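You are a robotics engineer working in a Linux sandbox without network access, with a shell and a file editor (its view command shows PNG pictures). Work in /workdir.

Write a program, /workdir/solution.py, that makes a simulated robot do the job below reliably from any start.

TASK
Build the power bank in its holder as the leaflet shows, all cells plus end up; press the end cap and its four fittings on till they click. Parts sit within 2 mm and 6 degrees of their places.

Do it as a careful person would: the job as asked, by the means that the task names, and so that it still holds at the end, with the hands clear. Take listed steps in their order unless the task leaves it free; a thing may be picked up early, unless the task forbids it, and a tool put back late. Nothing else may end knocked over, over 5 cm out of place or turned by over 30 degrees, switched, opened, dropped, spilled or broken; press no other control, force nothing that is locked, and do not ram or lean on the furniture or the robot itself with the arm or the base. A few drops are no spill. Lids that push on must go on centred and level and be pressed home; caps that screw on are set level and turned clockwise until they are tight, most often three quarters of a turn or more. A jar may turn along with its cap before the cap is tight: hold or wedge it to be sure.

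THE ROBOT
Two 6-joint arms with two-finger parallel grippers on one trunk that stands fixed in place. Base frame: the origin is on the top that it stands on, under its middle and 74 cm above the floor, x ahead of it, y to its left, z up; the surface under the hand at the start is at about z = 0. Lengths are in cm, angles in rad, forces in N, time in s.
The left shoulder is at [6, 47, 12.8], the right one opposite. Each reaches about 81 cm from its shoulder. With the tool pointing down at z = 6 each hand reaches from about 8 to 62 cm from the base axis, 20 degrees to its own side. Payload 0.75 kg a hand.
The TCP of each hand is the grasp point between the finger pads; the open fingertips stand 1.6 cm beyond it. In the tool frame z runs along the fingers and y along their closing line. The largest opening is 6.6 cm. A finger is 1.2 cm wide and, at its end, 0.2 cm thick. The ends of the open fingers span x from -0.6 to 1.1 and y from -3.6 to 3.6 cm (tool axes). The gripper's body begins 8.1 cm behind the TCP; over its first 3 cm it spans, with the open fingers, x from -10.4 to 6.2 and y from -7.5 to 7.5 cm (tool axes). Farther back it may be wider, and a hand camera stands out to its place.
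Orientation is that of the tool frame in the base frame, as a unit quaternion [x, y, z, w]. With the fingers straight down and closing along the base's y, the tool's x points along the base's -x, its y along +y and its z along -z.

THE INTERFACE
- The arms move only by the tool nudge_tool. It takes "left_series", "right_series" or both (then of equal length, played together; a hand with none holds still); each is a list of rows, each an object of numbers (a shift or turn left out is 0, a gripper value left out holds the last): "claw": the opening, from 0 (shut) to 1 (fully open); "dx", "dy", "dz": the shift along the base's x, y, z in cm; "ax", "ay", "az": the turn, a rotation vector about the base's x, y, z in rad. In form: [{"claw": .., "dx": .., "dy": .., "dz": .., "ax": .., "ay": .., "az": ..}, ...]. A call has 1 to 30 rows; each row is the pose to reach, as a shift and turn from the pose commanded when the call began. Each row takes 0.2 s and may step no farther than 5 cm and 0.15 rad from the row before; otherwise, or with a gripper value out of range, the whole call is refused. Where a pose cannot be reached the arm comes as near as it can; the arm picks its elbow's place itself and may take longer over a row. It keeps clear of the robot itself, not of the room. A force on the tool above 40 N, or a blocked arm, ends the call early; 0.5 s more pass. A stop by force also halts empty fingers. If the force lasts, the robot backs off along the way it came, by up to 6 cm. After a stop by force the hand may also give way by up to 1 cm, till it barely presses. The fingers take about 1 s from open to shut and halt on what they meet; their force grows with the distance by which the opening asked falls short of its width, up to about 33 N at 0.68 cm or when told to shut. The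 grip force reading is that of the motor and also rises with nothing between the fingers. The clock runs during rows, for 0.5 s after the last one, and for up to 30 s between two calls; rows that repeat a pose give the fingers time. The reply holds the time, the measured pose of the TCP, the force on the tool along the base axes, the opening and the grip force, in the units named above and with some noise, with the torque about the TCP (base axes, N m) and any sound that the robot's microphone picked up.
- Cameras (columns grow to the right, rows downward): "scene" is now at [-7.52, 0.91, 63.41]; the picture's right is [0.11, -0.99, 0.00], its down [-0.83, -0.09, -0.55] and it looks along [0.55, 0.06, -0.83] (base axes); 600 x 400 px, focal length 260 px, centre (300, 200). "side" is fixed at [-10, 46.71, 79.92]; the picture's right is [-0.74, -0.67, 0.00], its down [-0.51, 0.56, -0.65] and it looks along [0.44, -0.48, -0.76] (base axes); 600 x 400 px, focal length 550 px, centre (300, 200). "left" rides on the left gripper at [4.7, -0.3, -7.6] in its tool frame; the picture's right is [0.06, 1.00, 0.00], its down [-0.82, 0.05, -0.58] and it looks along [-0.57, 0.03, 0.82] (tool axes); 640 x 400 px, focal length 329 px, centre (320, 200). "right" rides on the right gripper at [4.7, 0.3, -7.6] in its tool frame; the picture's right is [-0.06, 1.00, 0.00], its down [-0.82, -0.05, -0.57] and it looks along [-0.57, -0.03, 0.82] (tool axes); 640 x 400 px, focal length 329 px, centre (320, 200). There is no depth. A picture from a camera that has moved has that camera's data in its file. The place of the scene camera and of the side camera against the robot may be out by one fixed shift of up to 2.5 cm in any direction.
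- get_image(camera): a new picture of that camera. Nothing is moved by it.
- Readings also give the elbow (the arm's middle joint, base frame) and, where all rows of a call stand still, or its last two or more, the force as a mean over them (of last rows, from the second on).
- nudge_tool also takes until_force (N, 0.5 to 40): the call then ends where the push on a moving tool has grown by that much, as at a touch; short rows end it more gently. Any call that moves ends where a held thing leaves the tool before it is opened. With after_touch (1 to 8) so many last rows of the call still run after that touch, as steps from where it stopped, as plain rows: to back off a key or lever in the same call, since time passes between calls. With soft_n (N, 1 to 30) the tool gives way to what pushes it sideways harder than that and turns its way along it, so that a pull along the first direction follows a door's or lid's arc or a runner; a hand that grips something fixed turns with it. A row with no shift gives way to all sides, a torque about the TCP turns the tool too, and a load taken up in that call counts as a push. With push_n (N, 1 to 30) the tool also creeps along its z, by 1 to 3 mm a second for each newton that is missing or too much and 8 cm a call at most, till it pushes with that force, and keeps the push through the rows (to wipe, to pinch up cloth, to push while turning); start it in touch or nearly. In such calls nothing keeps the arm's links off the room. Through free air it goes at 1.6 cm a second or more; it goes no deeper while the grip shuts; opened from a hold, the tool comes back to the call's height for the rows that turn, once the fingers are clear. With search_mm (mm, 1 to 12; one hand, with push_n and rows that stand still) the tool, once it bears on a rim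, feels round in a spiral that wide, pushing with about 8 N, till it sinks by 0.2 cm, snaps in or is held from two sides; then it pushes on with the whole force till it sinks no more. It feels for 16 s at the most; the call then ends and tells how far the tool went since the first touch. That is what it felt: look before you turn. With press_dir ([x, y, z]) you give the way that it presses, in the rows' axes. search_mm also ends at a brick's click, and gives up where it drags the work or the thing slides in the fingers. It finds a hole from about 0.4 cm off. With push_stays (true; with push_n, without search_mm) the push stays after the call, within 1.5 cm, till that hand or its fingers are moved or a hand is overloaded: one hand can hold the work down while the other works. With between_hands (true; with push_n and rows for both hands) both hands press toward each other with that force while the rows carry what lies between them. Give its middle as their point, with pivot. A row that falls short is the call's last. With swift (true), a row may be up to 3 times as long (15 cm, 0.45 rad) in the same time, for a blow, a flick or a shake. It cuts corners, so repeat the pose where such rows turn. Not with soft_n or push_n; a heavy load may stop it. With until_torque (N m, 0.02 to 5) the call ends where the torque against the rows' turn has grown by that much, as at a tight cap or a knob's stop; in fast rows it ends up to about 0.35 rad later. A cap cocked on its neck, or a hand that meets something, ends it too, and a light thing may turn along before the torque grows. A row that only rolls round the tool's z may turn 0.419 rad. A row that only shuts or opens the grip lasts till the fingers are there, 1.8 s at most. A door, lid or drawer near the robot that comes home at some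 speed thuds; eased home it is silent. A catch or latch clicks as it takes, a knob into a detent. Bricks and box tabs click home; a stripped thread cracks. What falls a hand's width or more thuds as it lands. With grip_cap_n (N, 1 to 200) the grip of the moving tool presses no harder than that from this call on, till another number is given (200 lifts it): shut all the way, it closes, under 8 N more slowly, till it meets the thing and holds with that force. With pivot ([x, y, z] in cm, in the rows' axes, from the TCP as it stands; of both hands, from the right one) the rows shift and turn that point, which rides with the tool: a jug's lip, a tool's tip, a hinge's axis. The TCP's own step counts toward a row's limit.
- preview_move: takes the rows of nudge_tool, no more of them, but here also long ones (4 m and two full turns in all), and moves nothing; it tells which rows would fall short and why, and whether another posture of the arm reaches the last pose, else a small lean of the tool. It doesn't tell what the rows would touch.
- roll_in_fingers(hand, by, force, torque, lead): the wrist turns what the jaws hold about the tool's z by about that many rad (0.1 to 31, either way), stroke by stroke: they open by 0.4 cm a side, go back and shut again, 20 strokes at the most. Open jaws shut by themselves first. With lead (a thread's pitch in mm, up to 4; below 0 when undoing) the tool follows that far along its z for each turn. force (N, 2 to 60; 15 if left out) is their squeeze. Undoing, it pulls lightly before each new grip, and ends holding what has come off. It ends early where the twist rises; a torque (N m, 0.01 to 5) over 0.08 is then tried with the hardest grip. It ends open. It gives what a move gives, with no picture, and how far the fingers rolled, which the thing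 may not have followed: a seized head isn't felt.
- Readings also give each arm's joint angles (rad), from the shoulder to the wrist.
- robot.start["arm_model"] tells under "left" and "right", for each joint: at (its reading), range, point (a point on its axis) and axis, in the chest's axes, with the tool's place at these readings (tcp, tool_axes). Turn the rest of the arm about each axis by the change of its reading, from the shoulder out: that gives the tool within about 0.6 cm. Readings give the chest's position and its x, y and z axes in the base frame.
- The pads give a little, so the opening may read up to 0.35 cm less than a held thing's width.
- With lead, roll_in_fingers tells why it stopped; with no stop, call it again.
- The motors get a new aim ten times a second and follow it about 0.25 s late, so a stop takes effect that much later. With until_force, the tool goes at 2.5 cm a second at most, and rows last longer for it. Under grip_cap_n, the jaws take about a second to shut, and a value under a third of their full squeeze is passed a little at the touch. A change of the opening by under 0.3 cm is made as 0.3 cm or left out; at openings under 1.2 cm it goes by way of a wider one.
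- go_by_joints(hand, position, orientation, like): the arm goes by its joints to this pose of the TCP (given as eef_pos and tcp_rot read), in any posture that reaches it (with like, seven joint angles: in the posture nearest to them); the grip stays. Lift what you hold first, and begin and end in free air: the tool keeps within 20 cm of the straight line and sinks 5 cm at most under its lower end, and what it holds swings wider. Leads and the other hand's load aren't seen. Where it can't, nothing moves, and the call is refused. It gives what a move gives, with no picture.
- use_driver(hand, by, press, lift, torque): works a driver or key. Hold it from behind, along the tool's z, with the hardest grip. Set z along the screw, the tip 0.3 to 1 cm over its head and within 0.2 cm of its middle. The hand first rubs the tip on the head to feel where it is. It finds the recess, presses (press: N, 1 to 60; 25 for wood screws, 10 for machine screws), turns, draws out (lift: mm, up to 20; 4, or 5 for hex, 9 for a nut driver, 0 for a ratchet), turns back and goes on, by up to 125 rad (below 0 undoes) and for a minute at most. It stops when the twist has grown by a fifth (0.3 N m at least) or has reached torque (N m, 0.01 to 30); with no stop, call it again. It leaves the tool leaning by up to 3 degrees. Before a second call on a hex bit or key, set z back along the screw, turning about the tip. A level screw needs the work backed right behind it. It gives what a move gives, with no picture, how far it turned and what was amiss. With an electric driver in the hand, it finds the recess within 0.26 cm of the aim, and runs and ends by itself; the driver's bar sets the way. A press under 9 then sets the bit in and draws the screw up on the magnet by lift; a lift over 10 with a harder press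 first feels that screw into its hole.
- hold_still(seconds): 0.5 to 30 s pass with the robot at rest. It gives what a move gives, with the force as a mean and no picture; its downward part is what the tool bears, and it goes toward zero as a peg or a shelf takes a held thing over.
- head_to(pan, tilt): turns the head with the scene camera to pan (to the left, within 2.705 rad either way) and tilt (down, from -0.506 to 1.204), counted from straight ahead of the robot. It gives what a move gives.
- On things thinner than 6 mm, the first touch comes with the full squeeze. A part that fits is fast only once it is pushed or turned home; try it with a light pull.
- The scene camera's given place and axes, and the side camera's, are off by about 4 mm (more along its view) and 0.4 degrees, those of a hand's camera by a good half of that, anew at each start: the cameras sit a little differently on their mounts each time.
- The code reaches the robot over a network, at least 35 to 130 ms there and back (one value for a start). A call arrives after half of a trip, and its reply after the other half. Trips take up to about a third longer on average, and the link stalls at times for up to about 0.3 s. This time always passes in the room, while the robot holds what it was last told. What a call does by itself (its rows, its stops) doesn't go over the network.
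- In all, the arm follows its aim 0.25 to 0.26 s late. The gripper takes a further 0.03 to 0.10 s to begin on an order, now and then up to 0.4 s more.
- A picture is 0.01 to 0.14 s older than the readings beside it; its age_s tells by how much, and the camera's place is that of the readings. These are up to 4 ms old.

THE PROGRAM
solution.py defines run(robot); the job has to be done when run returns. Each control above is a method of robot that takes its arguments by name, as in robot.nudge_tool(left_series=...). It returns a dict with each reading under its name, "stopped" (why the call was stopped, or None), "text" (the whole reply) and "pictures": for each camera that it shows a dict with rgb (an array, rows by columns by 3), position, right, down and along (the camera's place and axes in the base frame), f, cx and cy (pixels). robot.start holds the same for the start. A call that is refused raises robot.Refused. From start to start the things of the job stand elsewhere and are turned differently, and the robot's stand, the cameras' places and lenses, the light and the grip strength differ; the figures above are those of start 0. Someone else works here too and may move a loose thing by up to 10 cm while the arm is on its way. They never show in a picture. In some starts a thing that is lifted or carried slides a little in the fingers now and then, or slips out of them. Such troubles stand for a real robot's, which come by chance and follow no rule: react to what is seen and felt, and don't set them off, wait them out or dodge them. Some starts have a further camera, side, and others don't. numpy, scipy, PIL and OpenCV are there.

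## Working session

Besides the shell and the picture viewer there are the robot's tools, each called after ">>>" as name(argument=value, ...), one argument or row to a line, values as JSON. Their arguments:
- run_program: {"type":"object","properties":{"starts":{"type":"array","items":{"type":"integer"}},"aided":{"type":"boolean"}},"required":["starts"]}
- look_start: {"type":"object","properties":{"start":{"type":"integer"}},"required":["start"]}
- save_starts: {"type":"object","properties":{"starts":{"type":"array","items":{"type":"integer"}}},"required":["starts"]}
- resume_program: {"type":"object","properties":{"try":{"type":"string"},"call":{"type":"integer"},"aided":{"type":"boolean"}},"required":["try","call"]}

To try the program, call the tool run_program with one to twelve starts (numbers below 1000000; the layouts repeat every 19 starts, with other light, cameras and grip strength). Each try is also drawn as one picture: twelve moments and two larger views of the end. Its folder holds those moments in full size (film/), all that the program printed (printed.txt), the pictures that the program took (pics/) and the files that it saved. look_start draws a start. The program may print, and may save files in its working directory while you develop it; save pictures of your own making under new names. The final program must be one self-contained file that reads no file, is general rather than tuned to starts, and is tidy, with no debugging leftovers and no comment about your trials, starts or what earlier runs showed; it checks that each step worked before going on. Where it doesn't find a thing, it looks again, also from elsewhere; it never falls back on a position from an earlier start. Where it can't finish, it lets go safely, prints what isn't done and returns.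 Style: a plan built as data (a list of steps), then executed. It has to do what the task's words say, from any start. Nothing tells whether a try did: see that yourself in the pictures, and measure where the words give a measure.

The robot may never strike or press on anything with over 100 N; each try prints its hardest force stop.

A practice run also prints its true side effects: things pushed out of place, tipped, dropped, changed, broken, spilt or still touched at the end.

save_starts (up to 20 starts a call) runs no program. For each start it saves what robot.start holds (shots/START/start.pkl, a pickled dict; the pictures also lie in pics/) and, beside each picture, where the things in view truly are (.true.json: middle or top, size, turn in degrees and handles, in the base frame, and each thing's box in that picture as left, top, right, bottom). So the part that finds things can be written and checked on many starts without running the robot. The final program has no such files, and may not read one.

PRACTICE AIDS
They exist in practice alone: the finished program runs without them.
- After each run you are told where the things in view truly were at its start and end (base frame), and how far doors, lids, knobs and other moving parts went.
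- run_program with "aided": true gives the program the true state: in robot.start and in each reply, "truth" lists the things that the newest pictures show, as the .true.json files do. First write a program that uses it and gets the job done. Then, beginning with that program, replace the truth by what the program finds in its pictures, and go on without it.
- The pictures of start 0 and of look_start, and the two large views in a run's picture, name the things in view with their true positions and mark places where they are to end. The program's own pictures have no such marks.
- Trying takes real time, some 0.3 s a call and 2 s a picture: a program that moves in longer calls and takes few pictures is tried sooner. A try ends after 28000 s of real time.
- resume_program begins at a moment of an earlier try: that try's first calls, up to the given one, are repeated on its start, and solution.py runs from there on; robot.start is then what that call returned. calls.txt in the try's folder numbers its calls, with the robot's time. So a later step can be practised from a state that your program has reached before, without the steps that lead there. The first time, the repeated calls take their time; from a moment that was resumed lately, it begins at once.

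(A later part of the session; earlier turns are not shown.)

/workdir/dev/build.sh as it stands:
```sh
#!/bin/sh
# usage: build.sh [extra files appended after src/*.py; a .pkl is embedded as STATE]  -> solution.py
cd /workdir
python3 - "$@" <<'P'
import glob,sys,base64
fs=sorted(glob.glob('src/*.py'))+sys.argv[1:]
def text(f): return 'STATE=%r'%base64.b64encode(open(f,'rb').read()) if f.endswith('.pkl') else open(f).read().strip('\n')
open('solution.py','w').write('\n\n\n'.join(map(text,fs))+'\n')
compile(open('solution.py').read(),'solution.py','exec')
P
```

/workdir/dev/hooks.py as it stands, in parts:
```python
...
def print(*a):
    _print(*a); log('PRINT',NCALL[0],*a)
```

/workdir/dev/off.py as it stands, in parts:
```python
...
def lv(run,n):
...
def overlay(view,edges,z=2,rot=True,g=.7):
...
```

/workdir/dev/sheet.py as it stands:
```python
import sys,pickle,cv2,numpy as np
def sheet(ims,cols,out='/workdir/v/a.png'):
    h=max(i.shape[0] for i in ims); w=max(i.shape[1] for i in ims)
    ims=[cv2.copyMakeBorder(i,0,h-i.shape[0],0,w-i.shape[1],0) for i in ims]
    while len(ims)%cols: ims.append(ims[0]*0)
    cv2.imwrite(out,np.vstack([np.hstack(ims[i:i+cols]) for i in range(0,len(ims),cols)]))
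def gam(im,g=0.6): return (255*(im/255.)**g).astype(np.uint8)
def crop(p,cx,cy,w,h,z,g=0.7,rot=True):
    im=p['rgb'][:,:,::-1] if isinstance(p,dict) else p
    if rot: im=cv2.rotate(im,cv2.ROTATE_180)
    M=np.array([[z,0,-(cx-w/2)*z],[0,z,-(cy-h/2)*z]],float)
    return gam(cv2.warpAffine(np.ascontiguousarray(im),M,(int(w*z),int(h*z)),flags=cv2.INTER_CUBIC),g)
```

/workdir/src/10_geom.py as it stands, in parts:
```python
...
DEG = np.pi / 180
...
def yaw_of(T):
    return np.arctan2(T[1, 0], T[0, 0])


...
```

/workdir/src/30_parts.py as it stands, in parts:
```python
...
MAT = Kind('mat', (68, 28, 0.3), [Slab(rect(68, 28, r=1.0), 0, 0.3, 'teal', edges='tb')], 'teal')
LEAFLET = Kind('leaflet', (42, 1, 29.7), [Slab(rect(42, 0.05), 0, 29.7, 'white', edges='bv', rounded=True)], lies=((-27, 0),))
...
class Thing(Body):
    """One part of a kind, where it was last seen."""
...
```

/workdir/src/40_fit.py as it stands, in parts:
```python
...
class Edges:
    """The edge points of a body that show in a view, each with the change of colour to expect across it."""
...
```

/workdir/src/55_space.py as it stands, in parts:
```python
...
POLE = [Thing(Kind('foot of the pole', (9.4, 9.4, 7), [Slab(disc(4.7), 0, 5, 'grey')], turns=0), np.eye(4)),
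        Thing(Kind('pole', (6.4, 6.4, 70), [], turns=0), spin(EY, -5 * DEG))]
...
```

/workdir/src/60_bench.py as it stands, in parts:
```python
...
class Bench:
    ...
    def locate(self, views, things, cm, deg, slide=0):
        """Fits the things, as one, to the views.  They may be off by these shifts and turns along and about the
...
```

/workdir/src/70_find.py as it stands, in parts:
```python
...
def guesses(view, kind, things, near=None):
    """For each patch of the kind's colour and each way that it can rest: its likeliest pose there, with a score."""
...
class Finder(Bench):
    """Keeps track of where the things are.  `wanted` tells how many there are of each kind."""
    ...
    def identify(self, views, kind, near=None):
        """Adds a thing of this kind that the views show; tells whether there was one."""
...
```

```bash
cd /workdir && cat dev/hooks.py dev/x_r.py dev/ed.py dev/ov.py dev/off.py
```

```text
import pickle, time, traceback
np.set_printoptions(precision=2,suppress=True,linewidth=200)
LOG=open('log.txt','w'); MOVES=open('moves.pkl','wb'); PICS=[]; T0=time.time(); NCALL=[0]
def log(*a):
    LOG.write(' '.join(str(x) for x in a)+'\n'); LOG.flush()
def v6(g): return '%s mm %s deg'%(np.round(g[:3]*10,1),np.round(g[3:]/DEG,1))
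def draw(view,edges,name):
    z=2; im=(np.clip(view.rgb[:,:,::-1],0,1)**.7*255).astype(np.uint8); im=cv2.resize(im,None,fx=z,fy=z,interpolation=cv2.INTER_CUBIC)
    for e in edges:
        if not len(e): continue
        e.measure(2.0); uv=e.project()[0]; err=e.misfit()[0]
        for p,r,s in zip(uv,err,e.sure):
            q=(p+.5)*z-.5
            cv2.circle(im,(int(q[0]*16),int(q[1]*16)),16,(0,255,0) if s>0 and abs(r)<.6 else (0,255,255) if s>0 and abs(r)<1.2 else (0,0,255),-1,cv2.LINE_AA,4)
    cv2.imwrite(name,cv2.rotate(im,cv2.ROTATE_180),[1,85])
_send=Arm.send
def send(self,rows,width=None,**how):
    q0=self.q; r=_send(self,rows,width,**how); NCALL[0]+=1; o=self.reply
    pickle.dump((NCALL[0],self.side,np.array(rows),q0,self.q,torques(self),self.chain.bent(q0)[1],o['t'],bool(o['stopped']),how),MOVES); MOVES.flush()
    extra={k:v for k,v in o.items() if not k.startswith(('left','right','chest','head','text','pictures','truth')) and k!='t' and v}
    if extra or how: log('   call',NCALL[0],how,extra,'F',o[self.side+'_force'])
    return r
Arm.send=send
_view=Arm.view
QUIET=[0]; BENCH=[None]; LAST=[None]
def flush(v=None):
    if v is not None: draw(v,v.drawn,'o%04d.jpg'%v.n)
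def view(self):
    v=_view(self); NCALL[0]+=1; v.n=NCALL[0]; v.side=self.side; v.drawn=[]; b=BENCH[0]
    pickle.dump(dict(png=cv2.imencode('.png',np.round(v.rgb*255).astype(np.uint8))[1],T=v.T,f=v.f,mount=self.mount,width=self.width,tool=self.T,side=self.side,
        held=b.things.index(self.held) if self.held else None,things=[(t.kind.name,t.kind.size,t.T,t.built) for t in b.things]),open('v%04d.pkl'%v.n,'wb'))
    return v
Arm.view=view
_init=Bench.__init__
def init(self,robot): _init(self,robot); BENCH[0]=self; START0[0]=robot.start
Bench.__init__=init
_refine=refine
def refine(pairs,*a,**k):
    e=_refine(pairs,*a,**k); v=pairs[-1][0]
    if hasattr(v,'n') and not QUIET[0]: v.drawn=[x for x in v.drawn if not any(x.body is y.body for y in e)]+[x for x in e if x.view is v]
    return e
def torques(a):
    J=a.chain.nominal(a.q)[1]; return J.T@np.r_[np.array(a.reply[a.side+'_force'])/100,a.reply[a.side+'_moment']]
_steer=Arm.steer
def steer(self,T,point,turning=False,gain=1.):
    r=_steer(self,T,point,turning,gain); log('   creep',NCALL[0],'T' if turning else ' ','z %.2f'%T[2,3],'err',v6(-r),'F',self.reply[self.side+'_force']); return r
Arm.steer=steer
_locate=Bench.locate
def locate(self,views,things,*a,**k):
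    T=things[0].T; r=_locate(self,views,things,*a,**k)
    if QUIET[0]: return r
    flush(views[-1])
    log('  locate',views[-1].n,things[0].kind.name,'agree %.2f'%r,'moved',v6(gap6(T,things[0].T)),'at',things[0].pos,'tilt %.1f'%(tilt_of(things[0].T)/DEG)); return r
Bench.locate=locate
_cg=Builder.check_grip
def check_grip(self,arm,view,*a,**k):
    g=arm.grip; r=None
    try: r=_cg(self,arm,view,*a,**k)
    finally:
        e=Edges(view,arm.held,self.things); view.drawn=[x for x in view.drawn if x.body is not arm.held]+[e]; flush(view)
        log('  grip',view.n,r,'agree %.2f'%e.agreement(),'moved',v6(gap6(np.eye(4),pose(-PAD)@arm.grip@inv(g)@pose(PAD))),'w',arm.width)
    return r
Builder.check_grip=check_grip
KINDS={k.name:k for k in (MAT,LEAFLET,RACK,HOLDER,BASE,CELL,SPACER,STRIP,BOARD,GAUGE,SLEEVE,CAP,RED,YELLOW,COVER)}
def save(b,name,**more):
    al=b.others(UNSEEN)
    pickle.dump(dict(things=[(t.kind.name,t.kind.size,t.T,t.built) for t in al[2:]],
        arms=[(a.chain.errors,a.mount,a.slack,a.full,al.index(a.held) if a.held else None,a.grip) for a in b.arms],
        model={k:START0[0][k] for k in ('arm_model',)},n=NCALL[0],head=b.head,**more),open(name,'wb'))
    log('SAVED',name,'call',NCALL[0])
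START0=[None]
def restore(robot,cls=None):
    import base64
    s=pickle.loads(base64.b64decode(STATE)); st=robot.start
    for k,v in s['model'].items(): st[k]=v
    pics=st.setdefault('pictures',{})
    n=0
    for side in ('left','right'):
        if side not in pics: pics[side]=robot.get_image(camera=side)['pictures'][side]; n+=1
    START0[0]=st
    b=Builder(robot,Counter(x.kind for x in PLAN)); NCALL[0]=s['n']+n; b.head=s['head']
    for name,size,T,built in s['things']:
        t=Thing(KINDS.get(name) or Kind(name,size,[]),T); t.built=built and name!='holder'; b.things.append(t)
    for a,(e,m,sl,f,h,g) in zip(b.arms,s['arms']):
        a.chain.errors,a.mount,a.slack,a.full,a.grip=e,m,sl,f,g; a.held=None if h is None else b.things[h]
    return b,s

def wrap_method(cls,name):
    def deco(f):
        old=getattr(cls,name); static=isinstance(cls.__dict__[name],staticmethod)
        new=lambda *a,**k: f(old,*a,**k)
        setattr(cls,name,staticmethod(new) if static else new)
    return deco
@wrap_method(Finder,'identify')
def _(old,self,views,kind,near=None):
    QUIET[0]+=1
    try: r=old(self,views,kind,near)
    finally: QUIET[0]-=1
    if r:
        t=self.things[-1]; es=[Edges(v,t,self.things) for v in views]
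        log('  FOUND',kind.name,t.middle,'z %.2f tilt %.0f yaw %.0f'%(t.pos[2],tilt_of(t.T)/DEG,yaw_of(t.T)/DEG),['%.2f'%e.agreement() for e in es])
        for v,e in zip(views,es):
            if hasattr(v,'n'): v.drawn.append(e); flush(v)
    return r
@wrap_method(Finder,'take_stock')
def _(old,self,views,point):
    log('EXAMINE',point,views[0].side,[v.n for v in views]); before=list(self.things); [flush(v) for v in views]; old(self,views,point)
    for t in before:
        if t not in self.things: log('  DROPPED',t.kind.name,t.middle)
@wrap_method(Finder,'overview')
def _(old,self):
    v=old(self); NCALL[0]+=1; pickle.dump(dict(png=cv2.imencode('.png',np.round(v.rgb*255).astype(np.uint8))[1],T=v.T,f=v.f,side='scene',held=None,tool=None,
        things=[(t.kind.name,t.kind.size,t.T,t.built) for t in self.things]),open('v%04d.pkl'%NCALL[0],'wb')); log('OVERVIEW',NCALL[0]); return v
@wrap_method(Finder,'find_fixtures')
def _(old,self):
    NCALL[0]+=1; old(self); log('CALIBRATED',self.one(HOLDER).pos,'head',v6(log6(self.head)),[a.chain.errors[:6]/DEG for a in self.arms],'time %.0f'%(time.time()-T0)); save(self,'cal.pkl')
@wrap_method(Finder,'read_poles')
def _(old,self,cell,views):
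    log('  POLES',[v.n for v in views],'tilt %.0f'%(tilt_of(cell.T)/DEG),[[m and round(float(m),2) for m in (plus_mark(v,cell,e,self.things) for v in views)] for e in (1,0)]); return old(self,cell,views)
@wrap_method(Builder,'sink')
def _(old,arm,T,point,depth,**k):
    e0=-arm.error(T,point); r=old(arm,T,point,depth,**k); log('  SINK',NCALL[0],'from',v6(e0),'rests %.2f owed %.2f'%r,'now',v6(-arm.error(T,point))); return r
@wrap_method(Arm,'press')
def _(old,self):
    T=self.T; n=NCALL[0]; old(self); log('  PRESS',NCALL[0]-n-1,'steps, clicked',self.clicked,v6(gap6(T,self.T)))
@wrap_method(Arm,'jaws')
def _(old,self,w):
    T=self.T; old(self,w); log('  jaws',v6(gap6(T,self.T)),'w',self.width)
@wrap_method(Builder,'pick')
def _(old,self,m):
    T=m.thing.T@m.hold; log(' PICK',NCALL[0],m.thing.kind.name,m.arm.side,m.thing.middle,'tilt %.0f'%(tilt_of(m.thing.T)/DEG),'gap',m.gap,'tool z',T[:3,2]); old(self,m); log('  tips in part',apply(inv(m.arm.grip),TIPS)[:,2])
@wrap_method(Builder,'set_down')
def _(old,self,m,goal):
    log(' SETDOWN',NCALL[0],m.thing.kind.name,goal[:3,3]); old(self,m,goal)
@wrap_method(Builder,'inspect')
def _(old,self,m,step):
    try: old(self,m,step)
    finally: g=self.goal(step)@(np.eye(4) if m.thing.built else m.turn); log('RESULT',step.kind.name,m.thing.built,v6(log6(inv(g)@m.thing.T)))
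@wrap_method(Builder,'do')
def _(old,self,step):
    i=[k for k,x in enumerate(PLAN) if x is step][0]; log('STEP',i,step.kind.name,NCALL[0],'time %.0f cpu %.0f'%(time.time()-T0,time.process_time()))
    try: old(self,step)
    except Exception as e:
        log(traceback.format_exc())
        raise e if isinstance(e,Trouble) else Trouble('CRASH %r'%e)
    save(self,'s%d.pkl'%i,step=i)
@wrap_method(Finder,'search')
def _(old,self,*a):
    n=NCALL[0]; old(self,*a)
    if NCALL[0]>n+2: log('SEARCHED time %.0f cpu %.0f'%(time.time()-T0,time.process_time())); save(self,'f%d.pkl'%NCALL[0],step=sum(t.built for t in self.things)-2)
_print=print
def print(*a):
    _print(*a); log('PRINT',NCALL[0],*a)
def run(robot):
    b,s=restore(robot)
    try:
        for step in PLAN[s.get('step',-1)+1:LAST]: b.do(step)
        print('done')
    except Exception as e:
        log(traceback.format_exc()); print('failed',e)
LAST=None
def sub(f,a,b):
    s=open(f).read(); assert s.count(a)==1,(f,s.count(a),a); open(f,'w').write(s.replace(a,b))
def tail(f,a,b):
    s=open(f).read(); assert s.count(a)==1,(f,s.count(a),a); open(f,'w').write(s[:s.index(a)]+b)
def between(f,a,z,b):
    s=open(f).read(); assert s.count(a)==1,(f,s.count(a),a); i=s.index(a); j=s.index(z,i+len(a)); open(f,'w').write(s[:i]+b+s[j:])
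"""ov.py run n1[:cx,cy,w,h] n2 ... -> v/a.png : crops of overlays (coordinates in the 1280x800 overlay)"""
import sys,cv2
sys.path.insert(0,'/workdir/dev')
from sheet import sheet
import glob
run=glob.glob('/workdir/runs/%s*'%sys.argv[1])[0]; ims=[]; box=(640,400,1280,800); z=1; cols=2
for a in sys.argv[2:]:
    if a[0]=='z': z=float(a[1:]); continue
    if a[0]=='c': cols=int(a[1:]); continue
    if a[0]=='@': box=tuple(map(int,a[1:].split(','))); continue
    raw=a[0]=='r'; n=int(a.lstrip('r'))
    im=cv2.imread('%s/%s%04d.jpg'%(run,'r' if raw else 'o',n)); cx,cy,w,h=box
    im=im[max(cy-h//2,0):cy+h//2,max(cx-w//2,0):cx+w//2]; im=cv2.resize(im,None,fx=z,fy=z,interpolation=cv2.INTER_AREA if z<1 else cv2.INTER_CUBIC)
    cv2.putText(im,str(n),(4,16),0,.5,(0,255,255),1); ims.append(im)
sheet(ims,min(cols,len(ims)))
"""offline helpers: exec the src files, load stored views"""
import glob,pickle,sys
sys.path.insert(0,'/workdir/dev')
for _f in sorted(glob.glob('/workdir/src/*.py')): exec(compile(open(_f).read(),_f,'exec'))
from sheet import sheet,crop
np.set_printoptions(precision=2,suppress=True,linewidth=200)
def kinds(): return {k.name:k for k in globals().values() if isinstance(k,Kind)}
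def lv(run,n):
    d=pickle.load(open(glob.glob('/workdir/runs/%s*/v%04d.pkl'%(run,n))[0],'rb'))
    rgb=cv2.imdecode(d['png'],1); v=View(dict(rgb=rgb,f=d['f'],cx=rgb.shape[1]/2,cy=rgb.shape[0]/2,right=EX,down=EY,along=EZ,position=(0,0,0)),d['T'])
    if d['side']!='scene': v.hand=Fingers(v,d['mount'],d['width'])
    K=kinds(); th=[]
    for name,size,T,built in d['things']:
        t=Thing(K.get(name) or Kind(name,size,[]),T); t.built=built; th.append(t)
    v.things=th; v.held=None if d['held'] is None else th[d['held']]; v.tool=d['tool']; v.n=n; v.d=d
    return v
def numbers(run): return sorted(int(f[-8:-4]) for f in glob.glob('/workdir/runs/%s*/v*.pkl'%run))
def v6(g): return '%s mm %s deg'%(np.round(g[:3]*10,1),np.round(g[3:]/DEG,1))
def overlay(view,edges,z=2,rot=True,g=.7):
    im=(np.clip(view.rgb[:,:,::-1],0,1)**g*255).astype(np.uint8); im=cv2.resize(im,None,fx=z,fy=z,interpolation=cv2.INTER_CUBIC)
    for e in edges:
        if not len(e): continue
        e.measure(2.0); uv=e.project()[0]; err=e.misfit()[0]
        for p,r,s in zip(uv,err,e.sure):
            q=(p+.5)*z-.5
            cv2.circle(im,(int(q[0]*16),int(q[1]*16)),16,(0,255,0) if s>0 and abs(r)<.6 else (0,255,255) if s>0 and abs(r)<1.2 else (0,0,255),-1,cv2.LINE_AA,4)
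    return cv2.rotate(im,cv2.ROTATE_180) if rot else im
def around(view,im,point,w,h,z=2,rot=True):
    u,v=(view.project(point)+.5)*z
    if rot: u,v=im.shape[1]-u,im.shape[0]-v
    return cv2.getRectSubPix(im,(w,h),(float(u),float(v)))
```

```bash
cd /workdir && dev/build.sh dev/hooks.py && python3 -c "import ast;ast.parse(open('solution.py').read());print('ok')"
```

```text
ok
```

>>> run_program(
  starts=[38,39,48,51,37,26],
)

```text
start 38: the program ran to its end; ended at 395 s after 267 calls; force stops 0; side effects: none; picture: runs/026_start38/film.png
truly, at the start (base frame, cm): purple cell middle [17.3, 20.2, 0.9], turned 93.0 degrees; purple cell middle [6.2, 8.7, 3.3], turned -2.0 degrees; purple cell middle [22.1, 12.0, 3.6], turned 53.0 degrees; purple cell middle [53.1, 27.0, 0.9], turned -90.0 degrees; purple cell middle [32.0, 16.0, 3.9], turned -90.0 degrees; purple cell middle [32.0, 11.8, 3.9], turned -90.0 degrees; orange cell spacer middle [33.1, 31.6, 1.0], turned -105.0 degrees; contact strip middle [45.8, 23.5, 1.1], turned -92.0 degrees; green charge board middle [39.8, 7.5, 1.4], turned -88.0 degrees; charge gauge middle [45.8, 7.5, 1.3], turned -90.0 degrees; blue aluminium sleeve middle [42.8, -7.0, 3.8], turned -66.0 degrees; white end cap middle [37.8, -21.5, 1.5], turned -90.0 degrees; rubber port cover middle [20.4, 4.5, 0.9], turned -1.0 degrees; rubber port cover middle [17.5, -0.7, 0.6], turned -4.0 degrees; red power button middle [27.9, -20.4, 0.9], turned -126.0 degrees; yellow torch lens middle [23.5, -3.5, 0.9], turned -32.0 degrees
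truly, at the end (base frame, cm): purple cell middle [17.3, 20.2, 0.9], turned 93.0 degrees; purple cell middle [6.2, 8.7, 3.3], turned -2.0 degrees; purple cell middle [30.4, -2.6, 4.7], turned 59.0 degrees; purple cell middle [53.1, 27.0, 0.9], turned -90.0 degrees; purple cell middle [30.3, -4.7, 4.7], turned -114.0 degrees; purple cell middle [30.3, -6.7, 4.7], turned -114.0 degrees; orange cell spacer middle [33.1, 31.6, 1.0], turned -105.0 degrees; contact strip middle [45.8, 23.5, 1.1], turned -92.0 degrees; green charge board middle [39.8, 7.5, 1.4], turned -88.0 degrees; charge gauge middle [45.8, 7.5, 1.3], turned -90.0 degrees; blue aluminium sleeve middle [42.8, -7.0, 3.8], turned -66.0 degrees; white end cap middle [37.8, -21.5, 1.5], turned -90.0 degrees; rubber port cover middle [20.4, 4.5, 0.9], turned -1.0 degrees; rubber port cover middle [17.5, -0.7, 0.6], turned -4.0 degrees; red power button middle [27.9, -20.4, 0.9], turned -126.0 degrees; yellow torch lens middle [23.5, -3.5, 0.9], turned -32.0 degrees
the right hand cannot get a view; trying again
the right hand cannot get a view; trying again
the right hand cannot get a view; trying again
the right hand cannot get a view; trying again
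the right hand cannot get a view; trying again
the right hand cannot get a view; trying again
the right hand cannot get a view; trying again
the right hand cannot get a view; trying again
Stopped: too many tries have failed.  Not done: cell, cell, cell, spacer, contact strip, board, gauge, sleeve, end cap, red button, yellow lens, port cover, port cover.

start 39: the program ran to its end; ended at 1425 s after 1252 calls; force stops 0; side effects: none; picture: runs/026_start39/film.png
truly, at the start (base frame, cm): purple cell middle [14.9, 21.8, 3.3], turned 129.0 degrees; purple cell middle [18.1, 19.8, 0.9], turned 99.0 degrees; purple cell middle [26.6, 16.8, 3.9], turned -90.0 degrees; purple cell middle [43.8, 41.5, 0.9], turned -4.0 degrees; purple cell middle [32.0, 21.0, 3.9], turned -90.0 degrees; purple cell middle [32.0, 16.8, 3.9], turned -90.0 degrees; orange cell spacer middle [33.5, 37.1, 1.0], turned -36.0 degrees; contact strip middle [45.8, 28.5, 1.1], turned -92.0 degrees; green charge board middle [39.8, 12.5, 1.4], turned -88.0 degrees; charge gauge middle [45.8, 12.5, 1.3], turned -90.0 degrees; blue aluminium sleeve middle [44.6, -12.7, 3.8], turned -115.0 degrees; white end cap middle [37.8, -16.5, 1.5], turned -90.0 degrees; rubber port cover middle [22.0, -9.3, 0.9], turned -102.0 degrees; rubber port cover middle [26.3, -17.3, 0.9], turned 107.0 degrees; red power button middle [20.8, -17.8, 0.6], turned -90.0 degrees; yellow torch lens middle [21.1, 9.7, 0.6], turned -138.0 degrees
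truly, at the end (base frame, cm): purple cell middle [30.3, 4.4, 4.7], turned 165.0 degrees; purple cell middle [30.3, 6.5, 4.7], turned 126.0 degrees; purple cell middle [30.3, 0.3, 4.7], turned -114.0 degrees; purple cell middle [30.3, 8.5, 4.7], turned -134.0 degrees; purple cell middle [30.3, 2.4, 4.7], turned -116.0 degrees; purple cell middle [30.3, -1.7, 4.7], turned -117.0 degrees; orange cell spacer middle [30.3, 3.4, 8.0], turned -90.0 degrees; contact strip middle [30.3, 3.4, 8.3], turned -90.0 degrees; green charge board middle [30.3, 3.4, 8.9], turned -90.0 degrees; charge gauge middle [30.3, 2.6, 8.9], turned -90.0 degrees; blue aluminium sleeve middle [30.3, 3.4, 6.0], turned -89.0 degrees; white end cap middle [30.3, 3.4, 9.9], turned -89.0 degrees; rubber port cover middle [30.2, 7.8, 10.5], turned -89.0 degrees; rubber port cover middle [30.3, 5.4, 10.5], turned -89.0 degrees; red power button middle [30.3, 0.1, 10.5], turned -83.0 degrees; yellow torch lens middle [30.4, -1.6, 10.5], turned -161.0 degrees
the port cover has slipped in the fingers; trying again
The power bank is built.

start 48: the program ran to its end; ended at 1923 s after 1775 calls; force stops 0; side effects: none; picture: runs/026_start48/film.png
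truly, at the start (base frame, cm): purple cell middle [7.9, 21.4, 0.9], turned 92.0 degrees; purple cell middle [7.9, 18.0, 0.9], turned -93.0 degrees; purple cell middle [5.1, -13.3, 3.3], turned 132.0 degrees; purple cell middle [22.9, 24.9, 3.6], turned -45.0 degrees; purple cell middle [22.0, 16.0, 3.9], turned -90.0 degrees; purple cell middle [22.0, 11.8, 3.9], turned -90.0 degrees; orange cell spacer middle [25.3, 29.2, 1.0], turned -2.0 degrees; contact strip middle [35.8, 23.5, 1.1], turned -92.0 degrees; green charge board middle [29.8, 7.5, 1.4], turned -88.0 degrees; charge gauge middle [35.8, 7.5, 1.3], turned -90.0 degrees; blue aluminium sleeve middle [34.7, -20.8, 3.8], turned -69.0 degrees; white end cap middle [27.8, -21.5, 1.5], turned -90.0 degrees; rubber port cover middle [20.5, -25.6, 0.9], turned -74.0 degrees; rubber port cover middle [16.2, -18.8, 0.9], turned 167.0 degrees; red power button middle [16.8, -12.2, 0.9], turned -10.0 degrees; yellow torch lens middle [10.0, -6.3, 0.6], turned 32.0 degrees
truly, at the end (base frame, cm): purple cell middle [20.4, 1.3, 4.7], turned 152.0 degrees; purple cell middle [20.4, 3.4, 4.7], turned 9.0 degrees; purple cell middle [20.4, -4.8, 4.7], turned 105.0 degrees; purple cell middle [20.4, -6.9, 4.7], turned -70.0 degrees; purple cell middle [20.4, -2.8, 4.7], turned -118.0 degrees; purple cell middle [20.4, -0.7, 4.7], turned -117.0 degrees; orange cell spacer middle [20.4, -1.7, 8.0], turned -90.0 degrees; contact strip middle [20.4, -1.8, 8.3], turned -91.0 degrees; green charge board middle [20.4, -1.7, 8.9], turned -90.0 degrees; charge gauge middle [20.4, -2.5, 8.9], turned -90.0 degrees; blue aluminium sleeve middle [20.4, -1.7, 6.0], turned -90.0 degrees; white end cap middle [20.4, -1.7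, 9.9], turned -90.0 degrees; rubber port cover middle [20.5, -25.6, 0.9], turned -74.0 degrees; rubber port cover middle [16.2, -18.8, 0.9], turned 167.0 degrees; red power button middle [20.4, -5.0, 10.5], turned -7.0 degrees; yellow torch lens middle [9.2, -1.3, 0.6], turned 33.0 degrees
the spacer does not go in; trying again
the spacer does not go in; trying again
the fingers missed the yellow lens; trying again
the right hand cannot get a view; trying again
the right hand cannot get a view; trying again
the right hand cannot get a view; trying again
the right hand cannot get a view; trying again
the right hand cannot get a view; trying again
the right hand cannot get a view; trying again
the right hand cannot get a view; trying again
Stopped: too many tries have failed.  Not done: yellow lens, port cover, port cover.

start 51: the program ran to its end; ended at 12 s after 10 calls; force stops 0; side effects: none; picture: runs/026_start51/film.png
truly, at the start (base frame, cm): purple cell middle [17.3, 18.6, 0.9], turned 91.0 degrees; purple cell middle [26.6, 16.0, 3.9], turned -90.0 degrees; purple cell middle [22.4, -10.4, 3.6], turned 13.0 degrees; purple cell middle [32.0, 20.2, 3.9], turned -90.0 degrees; purple cell middle [32.0, 16.0, 3.9], turned -90.0 degrees; purple cell middle [32.0, 11.8, 3.9], turned -90.0 degrees; orange cell spacer middle [33.2, 31.3, 1.0], turned 44.0 degrees; contact strip middle [45.8, 23.5, 1.1], turned -92.0 degrees; green charge board middle [39.8, 7.5, 1.4], turned -88.0 degrees; charge gauge middle [45.8, 7.5, 1.3], turned -90.0 degrees; blue aluminium sleeve middle [48.0, -13.6, 3.8], turned -94.0 degrees; white end cap middle [37.8, -21.5, 1.5], turned -90.0 degrees; rubber port cover middle [13.1, -18.6, 0.6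], turned -69.0 degrees; rubber port cover middle [21.1, -6.9, 0.5], turned 104.0 degrees; red power button middle [14.0, -10.0, 0.6], turned -73.0 degrees; yellow torch lens middle [19.3, 7.9, 0.6], turned 114.0 degrees
truly, at the end (base frame, cm): purple cell middle [17.3, 18.6, 0.9], turned 91.0 degrees; purple cell middle [26.6, 16.0, 3.9], turned -90.0 degrees; purple cell middle [22.4, -10.4, 3.6], turned 13.0 degrees; purple cell middle [32.0, 20.2, 3.9], turned -90.0 degrees; purple cell middle [32.0, 16.0, 3.9], turned -90.0 degrees; purple cell middle [32.0, 11.8, 3.9], turned -90.0 degrees; orange cell spacer middle [33.2, 31.3, 1.0], turned 44.0 degrees; contact strip middle [45.8, 23.5, 1.1], turned -92.0 degrees; green charge board middle [39.8, 7.5, 1.4], turned -88.0 degrees; charge gauge middle [45.8, 7.5, 1.3], turned -90.0 degrees; blue aluminium sleeve middle [48.0, -13.6, 3.8], turned -94.0 degrees; white end cap middle [37.8, -21.5, 1.5], turned -90.0 degrees; rubber port cover middle [13.1, -18.6, 0.6], turned -69.0 degrees; rubber port cover middle [21.1, -6.9, 0.5], turned 104.0 degrees; red power button middle [14.0, -10.0, 0.6], turned -73.0 degrees; yellow torch lens middle [19.3, 7.9, 0.6], turned 114.0 degrees
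Stopped: the mat, the leaflet or the holder is not to be seen.  Not done: cell, cell, cell, cell, cell, cell, spacer, contact strip, board, gauge, sleeve, end cap, red button, yellow lens, port cover, port cover.

start 37: the program ran to its end; ended at 1520 s after 1350 calls; force stops 0; side effects: none; picture: runs/026_start37/film.png
truly, at the start (base frame, cm): purple cell middle [22.5, 20.5, 3.6], turned -54.0 degrees; purple cell middle [12.7, 14.3, 3.3], turned 128.0 degrees; purple cell middle [17.1, -0.3, 3.3], turned 57.0 degrees; purple cell middle [47.6, 32.0, 3.6], turned -130.0 degrees; purple cell middle [32.0, 16.0, 3.9], turned -90.0 degrees; purple cell middle [32.0, 11.8, 3.9], turned -90.0 degrees; orange cell spacer middle [41.3, 29.6, 1.0], turned 81.0 degrees; contact strip middle [45.8, 23.5, 1.1], turned -92.0 degrees; green charge board middle [39.8, 7.5, 1.4], turned -88.0 degrees; charge gauge middle [45.8, 7.5, 1.3], turned -90.0 degrees; blue aluminium sleeve middle [49.0, -9.7, 3.8], turned 90.0 degrees; white end cap middle [37.8, -21.5, 1.5], turned -90.0 degrees; rubber port cover middle [20.9, -10.8, 0.6], turned -94.0 degrees; rubber port cover middle [22.1, 3.2, 0.9], turned -94.0 degrees; power bank base middle [30.3, -1.5, 2.3], turned -90.0 degrees; steel bank holder middle [30.3, -1.5, 1.3], turned -90.0 degrees
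truly, at the end (base frame, cm): purple cell middle [30.3, 3.7, 4.7], turned -78.0 degrees; purple cell middle [30.3, -0.5, 4.7], turned 135.0 degrees; purple cell middle [30.4, -6.6, 4.7], turned 63.0 degrees; purple cell middle [30.4, -2.5, 4.7], turned 172.0 degrees; purple cell middle [30.4, -4.6, 4.7], turned -117.0 degrees; purple cell middle [30.3, 1.6, 4.7], turned -115.0 degrees; orange cell spacer middle [30.3, -1.4, 8.0], turned 90.0 degrees; contact strip middle [30.3, -1.5, 8.3], turned -90.0 degrees; green charge board middle [30.3, -1.5, 8.9], turned -90.0 degrees; blue aluminium sleeve middle [30.3, -1.4, 6.0], turned 90.0 degrees; white end cap middle [30.3, -1.5, 9.9], turned -90.0 degrees; rubber port cover middle [30.3, 2.9, 10.5], turned -90.0 degrees; rubber port cover middle [30.3, 0.5, 10.5], turned -89.0 degrees; red power button middle [30.3, -4.8, 10.5], turned 100.0 degrees; yellow torch lens middle [30.3, -6.5, 10.5], turned -150.0 degrees; red phone middle [35.1, -66.0, 6.7], turned -90.0 degrees
the place for the sleeve cannot be seen; trying again
the place for the sleeve cannot be seen; trying again
the place for the sleeve cannot be seen; trying again
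the place for the sleeve cannot be seen; trying again
The power bank is built.

start 26: the program ran to its end; ended at 1450 s after 1312 calls; force stops 1, the hardest at 40 N; side effects: none; picture: runs/026_start26/film.png
truly, at the start (base frame, cm): purple cell middle [11.9, 4.7, 3.3], turned -29.0 degrees; purple cell middle [26.6, 16.0, 3.9], turned -90.0 degrees; purple cell middle [18.8, 1.8, 3.3], turned 105.0 degrees; purple cell middle [49.5, 21.1, 3.6], turned 176.0 degrees; purple cell middle [32.0, 16.0, 3.9], turned -90.0 degrees; purple cell middle [32.0, 11.8, 3.9], turned -90.0 degrees; orange cell spacer middle [38.2, 24.9, 1.0], turned 102.0 degrees; contact strip middle [45.8, 23.5, 1.1], turned -92.0 degrees; green charge board middle [39.8, 7.5, 1.4], turned -88.0 degrees; charge gauge middle [45.8, 7.5, 1.3], turned -90.0 degrees; blue aluminium sleeve middle [45.3, -21.5, 3.8], turned -92.0 degrees; white end cap middle [37.8, -21.5, 1.5], turned -90.0 degrees; rubber port cover middle [19.0, -17.0, 0.6], turned -163.0 degrees; rubber port cover middle [11.3, -21.2, 0.6], turned -138.0 degrees; power bank base middle [30.3, -1.5, 2.3], turned -90.0 degrees; steel bank holder middle [30.3, -1.5, 1.3], turned -90.0 degrees
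truly, at the end (base frame, cm): purple cell middle [30.3, -4.6, 4.7], turned -22.0 degrees; purple cell middle [30.3, -0.5, 4.7], turned -114.0 degrees; purple cell middle [30.3, -6.6, 4.7], turned 113.0 degrees; purple cell middle [30.3, 3.6, 4.7], turned 123.0 degrees; purple cell middle [30.3, 1.6, 4.7], turned -114.0 degrees; purple cell middle [30.3, -2.5, 4.7], turned -112.0 degrees; orange cell spacer middle [30.3, -1.5, 8.0], turned 90.0 degrees; contact strip middle [30.3, -1.5, 8.3], turned -90.0 degrees; green charge board middle [30.4, -1.5, 8.9], turned -90.0 degrees; charge gauge middle [30.4, -2.2, 8.9], turned -90.0 degrees; blue aluminium sleeve middle [30.3, -1.5, 6.0], turned -90.0 degrees; white end cap middle [30.3, -1.5, 9.9], turned -90.0 degrees; rubber port cover middle [30.3, 0.5, 10.5], turned -89.0 degrees; rubber port cover middle [30.3, 2.9, 10.5], turned -90.0 degrees; red power button middle [30.3, -4.8, 10.5], turned 124.0 degrees; yellow torch lens middle [30.3, -6.5, 10.6], turned -165.0 degrees
The power bank is built.
```

```bash
cd /workdir; ls runs/026_start51; cat runs/026_start51/log.txt | cut -c1-200; echo; grep -v creep runs/026_start38/log.txt | grep -v locate | cut -c1-190 | head -90
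```

```text
calls.txt
film
film.png
log.txt
moves.pkl
pics
printed.txt
solution.py
v0004.pkl
v0005.pkl
v0006.pkl
v0007.pkl
OVERVIEW 4
  FOUND mat [35.59 -2.42  0.45] z 0.30 tilt 0 yaw -90 ['0.58']
  FOUND holder [30.61 -2.72  0.7 ] z 0.30 tilt 0 yaw -90 ['0.89']
OVERVIEW 5
  FOUND mat [35.74 -2.69  0.45] z 0.30 tilt 0 yaw -90 ['0.58']
  FOUND holder [30.67 -2.92  0.7 ] z 0.30 tilt 0 yaw -89 ['0.84']
OVERVIEW 6
  FOUND mat [35.41 -2.99  0.45] z 0.30 tilt 0 yaw -90 ['0.57']
  FOUND holder [30.44 -2.59  0.7 ] z 0.30 tilt 0 yaw -90 ['0.86']
OVERVIEW 7
  FOUND mat [35.68 -2.35  0.45] z 0.30 tilt 0 yaw -90 ['0.58']
  FOUND holder [30.66 -2.65  0.7 ] z 0.30 tilt 0 yaw -90 ['0.86']
PRINT 7 Stopped: the mat, the leaflet or the holder is not to be seen.  Not done: cell, cell, cell, cell, cell, cell, spacer, contact strip, board, gauge, sleeve, end cap, red button, yellow lens, por

OVERVIEW 4
  FOUND mat [35.03 -3.06  0.45] z 0.30 tilt 0 yaw -90 ['0.93']
  FOUND leaflet [59.32 -4.44 13.54] z 0.31 tilt 27 yaw -91 ['1.00']
  FOUND holder [29.79 -3.11  0.7 ] z 0.30 tilt 0 yaw -89 ['0.82']
  FOUND rack [28.99 14.54  1.05] z 0.30 tilt 0 yaw -90 ['0.97']
CALIBRATED [29.57 -1.7   0.3 ] head [-4.  16.5  3.4] mm [-0.  -0.  -0.4] deg [array([ 0.03,  0.22, -0.22,  0.85,  2.02, -1.52]), array([ 0.3 , -0.15, -0.5 , -1.58, -0.22, -0.58])] time 92
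SAVED cal.pkl call 43
STEP 0 cell 43 time 92 cpu 8
OVERVIEW 45
EXAMINE [ 50.44 -12.25   1.  ] right [47, 49]
EXAMINE [45.94 -2.99  1.  ] right [51, 53]
  FOUND sleeve [41.98 -7.31  3.82] z 0.27 tilt 0 yaw -66 ['0.32', '0.87']
  FOUND board [39.09  7.24  1.41] z 1.01 tilt 0 yaw -89 ['0.91', '0.88']
EXAMINE [ 38.64 -15.67   1.  ] right [55, 57]
  FOUND end cap [ 36.88 -21.75   1.58] z 1.08 tilt 0 yaw -90 ['0.99', '1.00']
EXAMINE [ 27.1  -20.77   1.  ] right [59, 61]
  FOUND red button [ 27.01 -20.51   0.89] z 0.32 tilt 0 yaw 174 ['0.69', '1.00']
EXAMINE [22.94 -4.17  1.  ] right [63, 65]
  FOUND yellow lens [22.76 -3.61  0.89] z 0.32 tilt 0 yaw 174 ['1.00', '0.95']
EXAMINE [25.33  9.79  1.  ] left [68, 70]
  FOUND cell [21.42 11.84  3.55] z 0.30 tilt 0 yaw 174 ['0.99', '0.99']
  FOUND cell [31.62 11.17  3.87] z 0.62 tilt 0 yaw 174 ['0.80', '0.00']
EXAMINE [29.43 10.02  1.  ] left [72, 74]
  FOUND cell [31.36 15.74  3.85] z 0.60 tilt 0 yaw 174 ['0.93', '0.88']
EXAMINE [33.43 10.55  1.  ] left [76, 78]
EXAMINE [33.51 20.21  1.  ] left [80, 82]
  FOUND spacer [32.55 31.4   0.98] z 0.30 tilt 0 yaw -105 ['0.87', '0.96']
EXAMINE [27.79 21.87  1.  ] left [84, 86]
EXAMINE [25.08 18.84  1.  ] left [88, 90]
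EXAMINE [7.08 9.79 1.  ] left [92, 94]
  FOUND cell [5.51 8.6  3.22] z -0.03 tilt 0 yaw 174 ['1.00', '0.98']
EXAMINE [15.61 20.37  1.  ] left [96, 98]
  FOUND cell [16.76 20.07  0.96] z 1.01 tilt 91 yaw -87 ['0.62', '0.91']
EXAMINE [24.71 14.72  1.  ] left [100, 102]
EXAMINE [46.03  7.2   1.  ] left [104, 106]
  FOUND gauge [45.12  7.2   1.3 ] z 1.00 tilt 0 yaw -90 ['0.75', '0.92']
EXAMINE [54.63 26.83  1.  ] left [108, 110]
  FOUND contact strip [45.11 23.18  1.15] z 1.01 tilt 0 yaw -93 ['0.98', '1.00']
  FOUND cell [52.26 26.71  1.2 ] z 1.16 tilt 89 yaw -90 ['0.58', '0.71']
EXAMINE [19.59  4.71  1.  ] left [112, 114]
  FOUND port cover [16.74 -0.88  0.55] z 0.03 tilt 0 yaw 177 ['0.84', '1.00']
  FOUND port cover [19.55  4.44  0.9 ] z 0.81 tilt 80 yaw -73 ['0.85', '0.60']
SEARCHED time 248 cpu 30
SAVED f114.pkl call 114
 PICK 114 cell left [31.3  11.61  3.87] tilt 0 gap 1.4 tool z [ 0.13 -0.28 -0.95]
  POLES [116, 118, 121] tilt 0 [[2.49, 2.66, 3.01], [None, None, None]]
  jaws [-0.3 -0.2  0.2] mm [-0.1  0.1  0.2] deg w 1.69
  grip 129 True agree 0.91 moved [0.1 0.1 0.1] mm [-0.5 -0.1  0.1] deg w 1.69
  tips in part [4.68 5.  ]
  grip 131 True agree 0.88 moved [-0.1 -0.   0.2] mm [ 0.4  0.8 -0.1] deg w 1.69
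  grip 133 True agree 0.95 moved [-0. -0. -0.] mm [-0.1 -1.3  0. ] deg w 1.69
  grip 136 True agree 0.88 moved [ 0.1  0.  -0. ] mm [ 0.   0.7 -0. ] deg w 1.69
  SINK 158 from [-0.   0.4 20.6] mm [-0.4  0.4  0.3] deg rests -0.06 owed 0.36 now [ 0.5 -1.7 -0.6] mm [-1.7 -0.2  0.4] deg
  jaws [-0.7  1.6 -2.3] mm [ 0.4  0.1 -0. ] deg w 2.69
RESULT cell True [-0.3 -0.1 -0.1] mm [-0. -0. -0.] deg
SAVED s0.pkl call 165
STEP 1 cell 165 time 306 cpu 32
 PICK 165 cell left [31.33 15.78  3.85] tilt 0 gap 1.4 tool z [ 0.08 -0.16 -0.98]
  POLES [167, 169, 172] tilt 0 [[2.38, 2.36, 2.62], [None, None, None]]
  jaws [-0.1  0.4  0. ] mm [0.2 0.1 0.1] deg w 1.69
  grip 180 True agree 0.94 moved [-0.   0.1  0.1] mm [ 0.1  0.1 -0. ] deg w 1.69
  tips in part [4.71 4.89]
  grip 182 True agree 0.97 moved [ 0.3 -0.  -0.3] mm [ 0.2  0.4 -0. ] deg w 1.69
  grip 184 True agree 0.96 moved [-0.   0.   0.1] mm [-0.2  0.   0. ] deg w 1.69
  grip 187 True agree 0.88 moved [ 1.3 -0.1 -1.9] mm [-0.  -1.6 -0. ] deg w 1.69
  SINK 202 from [ 0.5 -0.2 21.6] mm [0.4 0.1 0.1] deg rests 0.11 owed 0.47 now [0.  0.2 1.1] mm [ 0.2 -0.   0.3] deg
  jaws [-0.1  0.   0.4] mm [ 0. -0. -0.] deg w 2.69
RESULT cell True [-0.9 -0.1  0. ] mm [-0. -0.  0.] deg
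SAVED s1.pkl call 209
STEP 2 cell 209 time 365 cpu 35
 PICK 209 cell left [21.4  11.82  3.55] tilt 0 gap 1.4 tool z [-0.02 -0.18 -0.98]
  POLES [211, 213, 216] tilt 0 [[1.66, 1.74, 1.77], [None, None, None]]
  jaws [-0.1 -0.5  0.2] mm [-0.2  0.   0. ] deg w 1.71
  grip 224 True agree 1.00 moved [-0.3  0.1 -0.1] mm [-0.9  0.2  0.2] deg w 1.71
  tips in part [4.63 4.81]
  grip 226 True agree 0.90 moved [ 0.1 -0.1 -0.1] mm [ 0.3  0.3 -0.1] deg w 1.71
  grip 228 True agree 0.92 moved [0. 0. 0.] mm [-0.1  0.   0. ] deg w 1.71
  grip 231 True agree 0.89 moved [ 0.  -0.  -0.1] mm [ 0.3 -0.2 -0. ] deg w 1.71
  SINK 248 from [-0.3  0.4 23. ] mm [0.4 0.  0.1] deg rests -0.04 owed 0.47 now [ 0.9 -1.1 -0.4] mm [-0.4 -0.5  0.1] deg
  jaws [-0.1 -0.1  0.4] mm [-0.1 -0.1  0.2] deg w 2.6
RESULT cell True [-0.2  0.5  0.2] mm [-0. -0.  0.] deg
SAVED s2.pkl call 255
STEP 3 cell 255 time 436 cpu 37
 PICK 255 cell right [5.51 8.6  3.22] tilt 0 gap 1.4 tool z [ 0.02  0.17 -0.99]
PRINT 258 the right hand cannot get a view; trying again
 PICK 258 cell right [5.53 8.71 3.16] tilt 0 gap 1.4 tool z [ 0.02  0.17 -0.98]
PRINT 260 the right hand cannot get a view; trying again
 PICK 260 cell right [5.53 8.78 3.13] tilt 0 gap 1.4 tool z [ 0.02  0.17 -0.98]
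PRINT 262 the right hand cannot get a view; trying again
 PICK 262 cell right [5.55 8.79 3.09] tilt 0 gap 1.4 tool z [ 0.02  0.18 -0.98]
```

View /workdir/runs/026_start51/film.png

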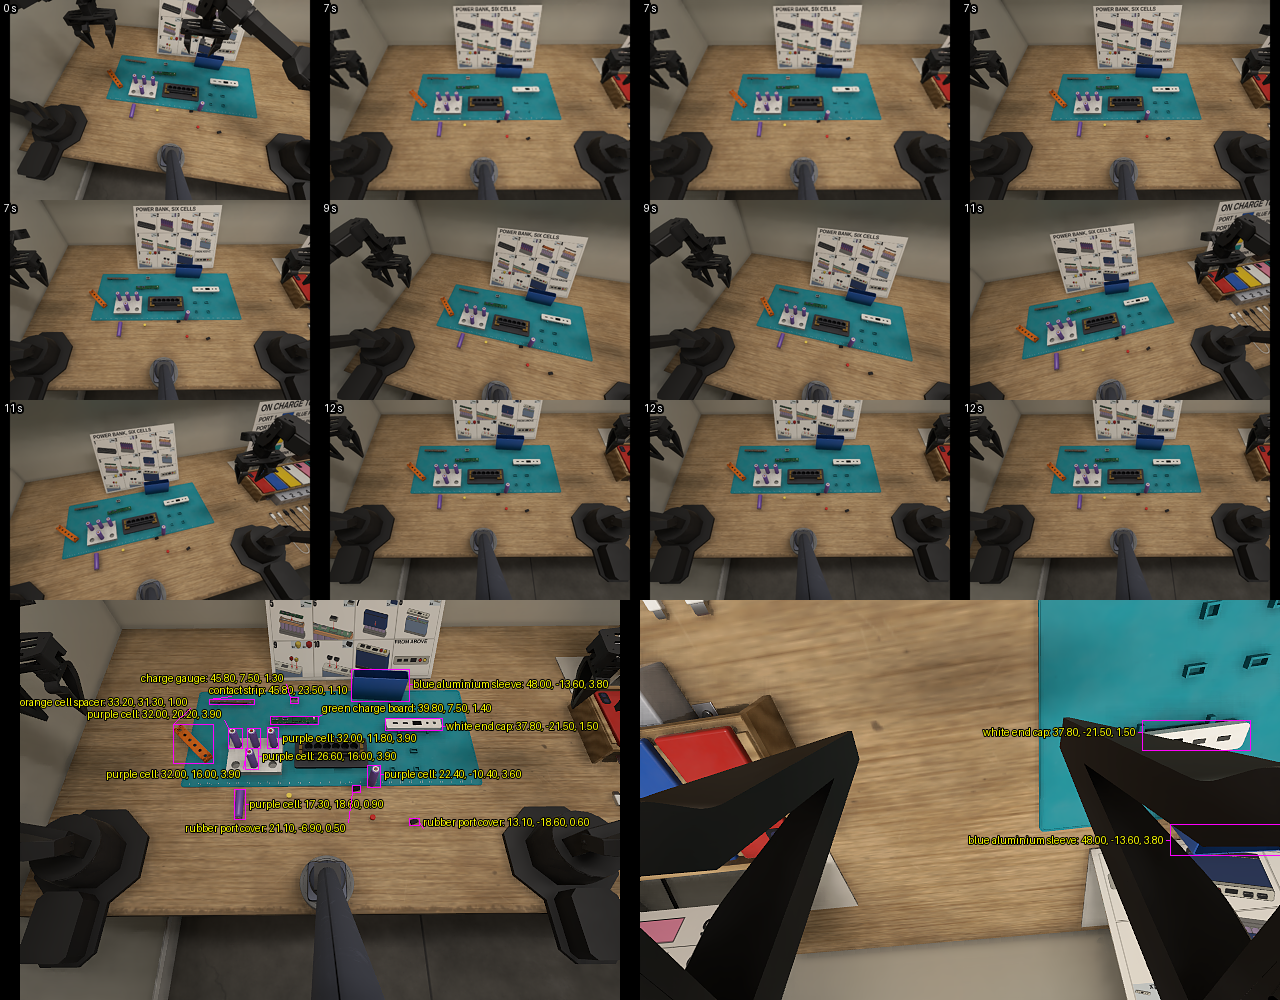

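```bash
cd /workdir && cat > dev/an26.py <<'E'
exec(open('/workdir/dev/off.py').read())
ims=[]
for run,n in (('026_start51',4),('026_start51',5),('026_start38',4),('026_start48',4)):
    v=lv(run,n); b=Finder.__new__(Finder); b.things=list(POLE)
    b.identify([v],MAT)
    gs=list(guesses(v,LEAFLET,b.things))
    print(run,n,[(round(s,2),Thing(LEAFLET,T).middle,round(yaw_of(T)/DEG)) for s,T in gs])
    es=[]
    for s,T in gs:
        t=Thing(LEAFLET,T); a=b.locate([v],[t],(1,1,0),(0,0,2)); print('  ',a,t.middle,yaw_of(t.T)/DEG); es.append(Edges(v,t,b.things))
    im=overlay(v,es,1,False); m=v.masks['plain']; ims+= [im,np.dstack([m*255]*3).astype(np.uint8)]
sheet(ims,2)
E
python3 dev/an26.py
```

```text
026_start51 4 []
026_start51 5 []
026_start38 4 [(0.65, array([59.06, -4.47, 13.54]), -92)]
   1.0 [59.32 -4.44 13.54] -91.05324768567768
026_start48 4 [(0.66, array([47.23, -8.06, 13.54]), -92), (0.19, array([-0.9 ,  0.53, 13.54]), 174)]
   0.9262295081967213 [47.61 -8.13 13.54] -90.76515678323065
   0.05004352549589166 [-0.7   0.65 13.54] 174.0381732061102
```

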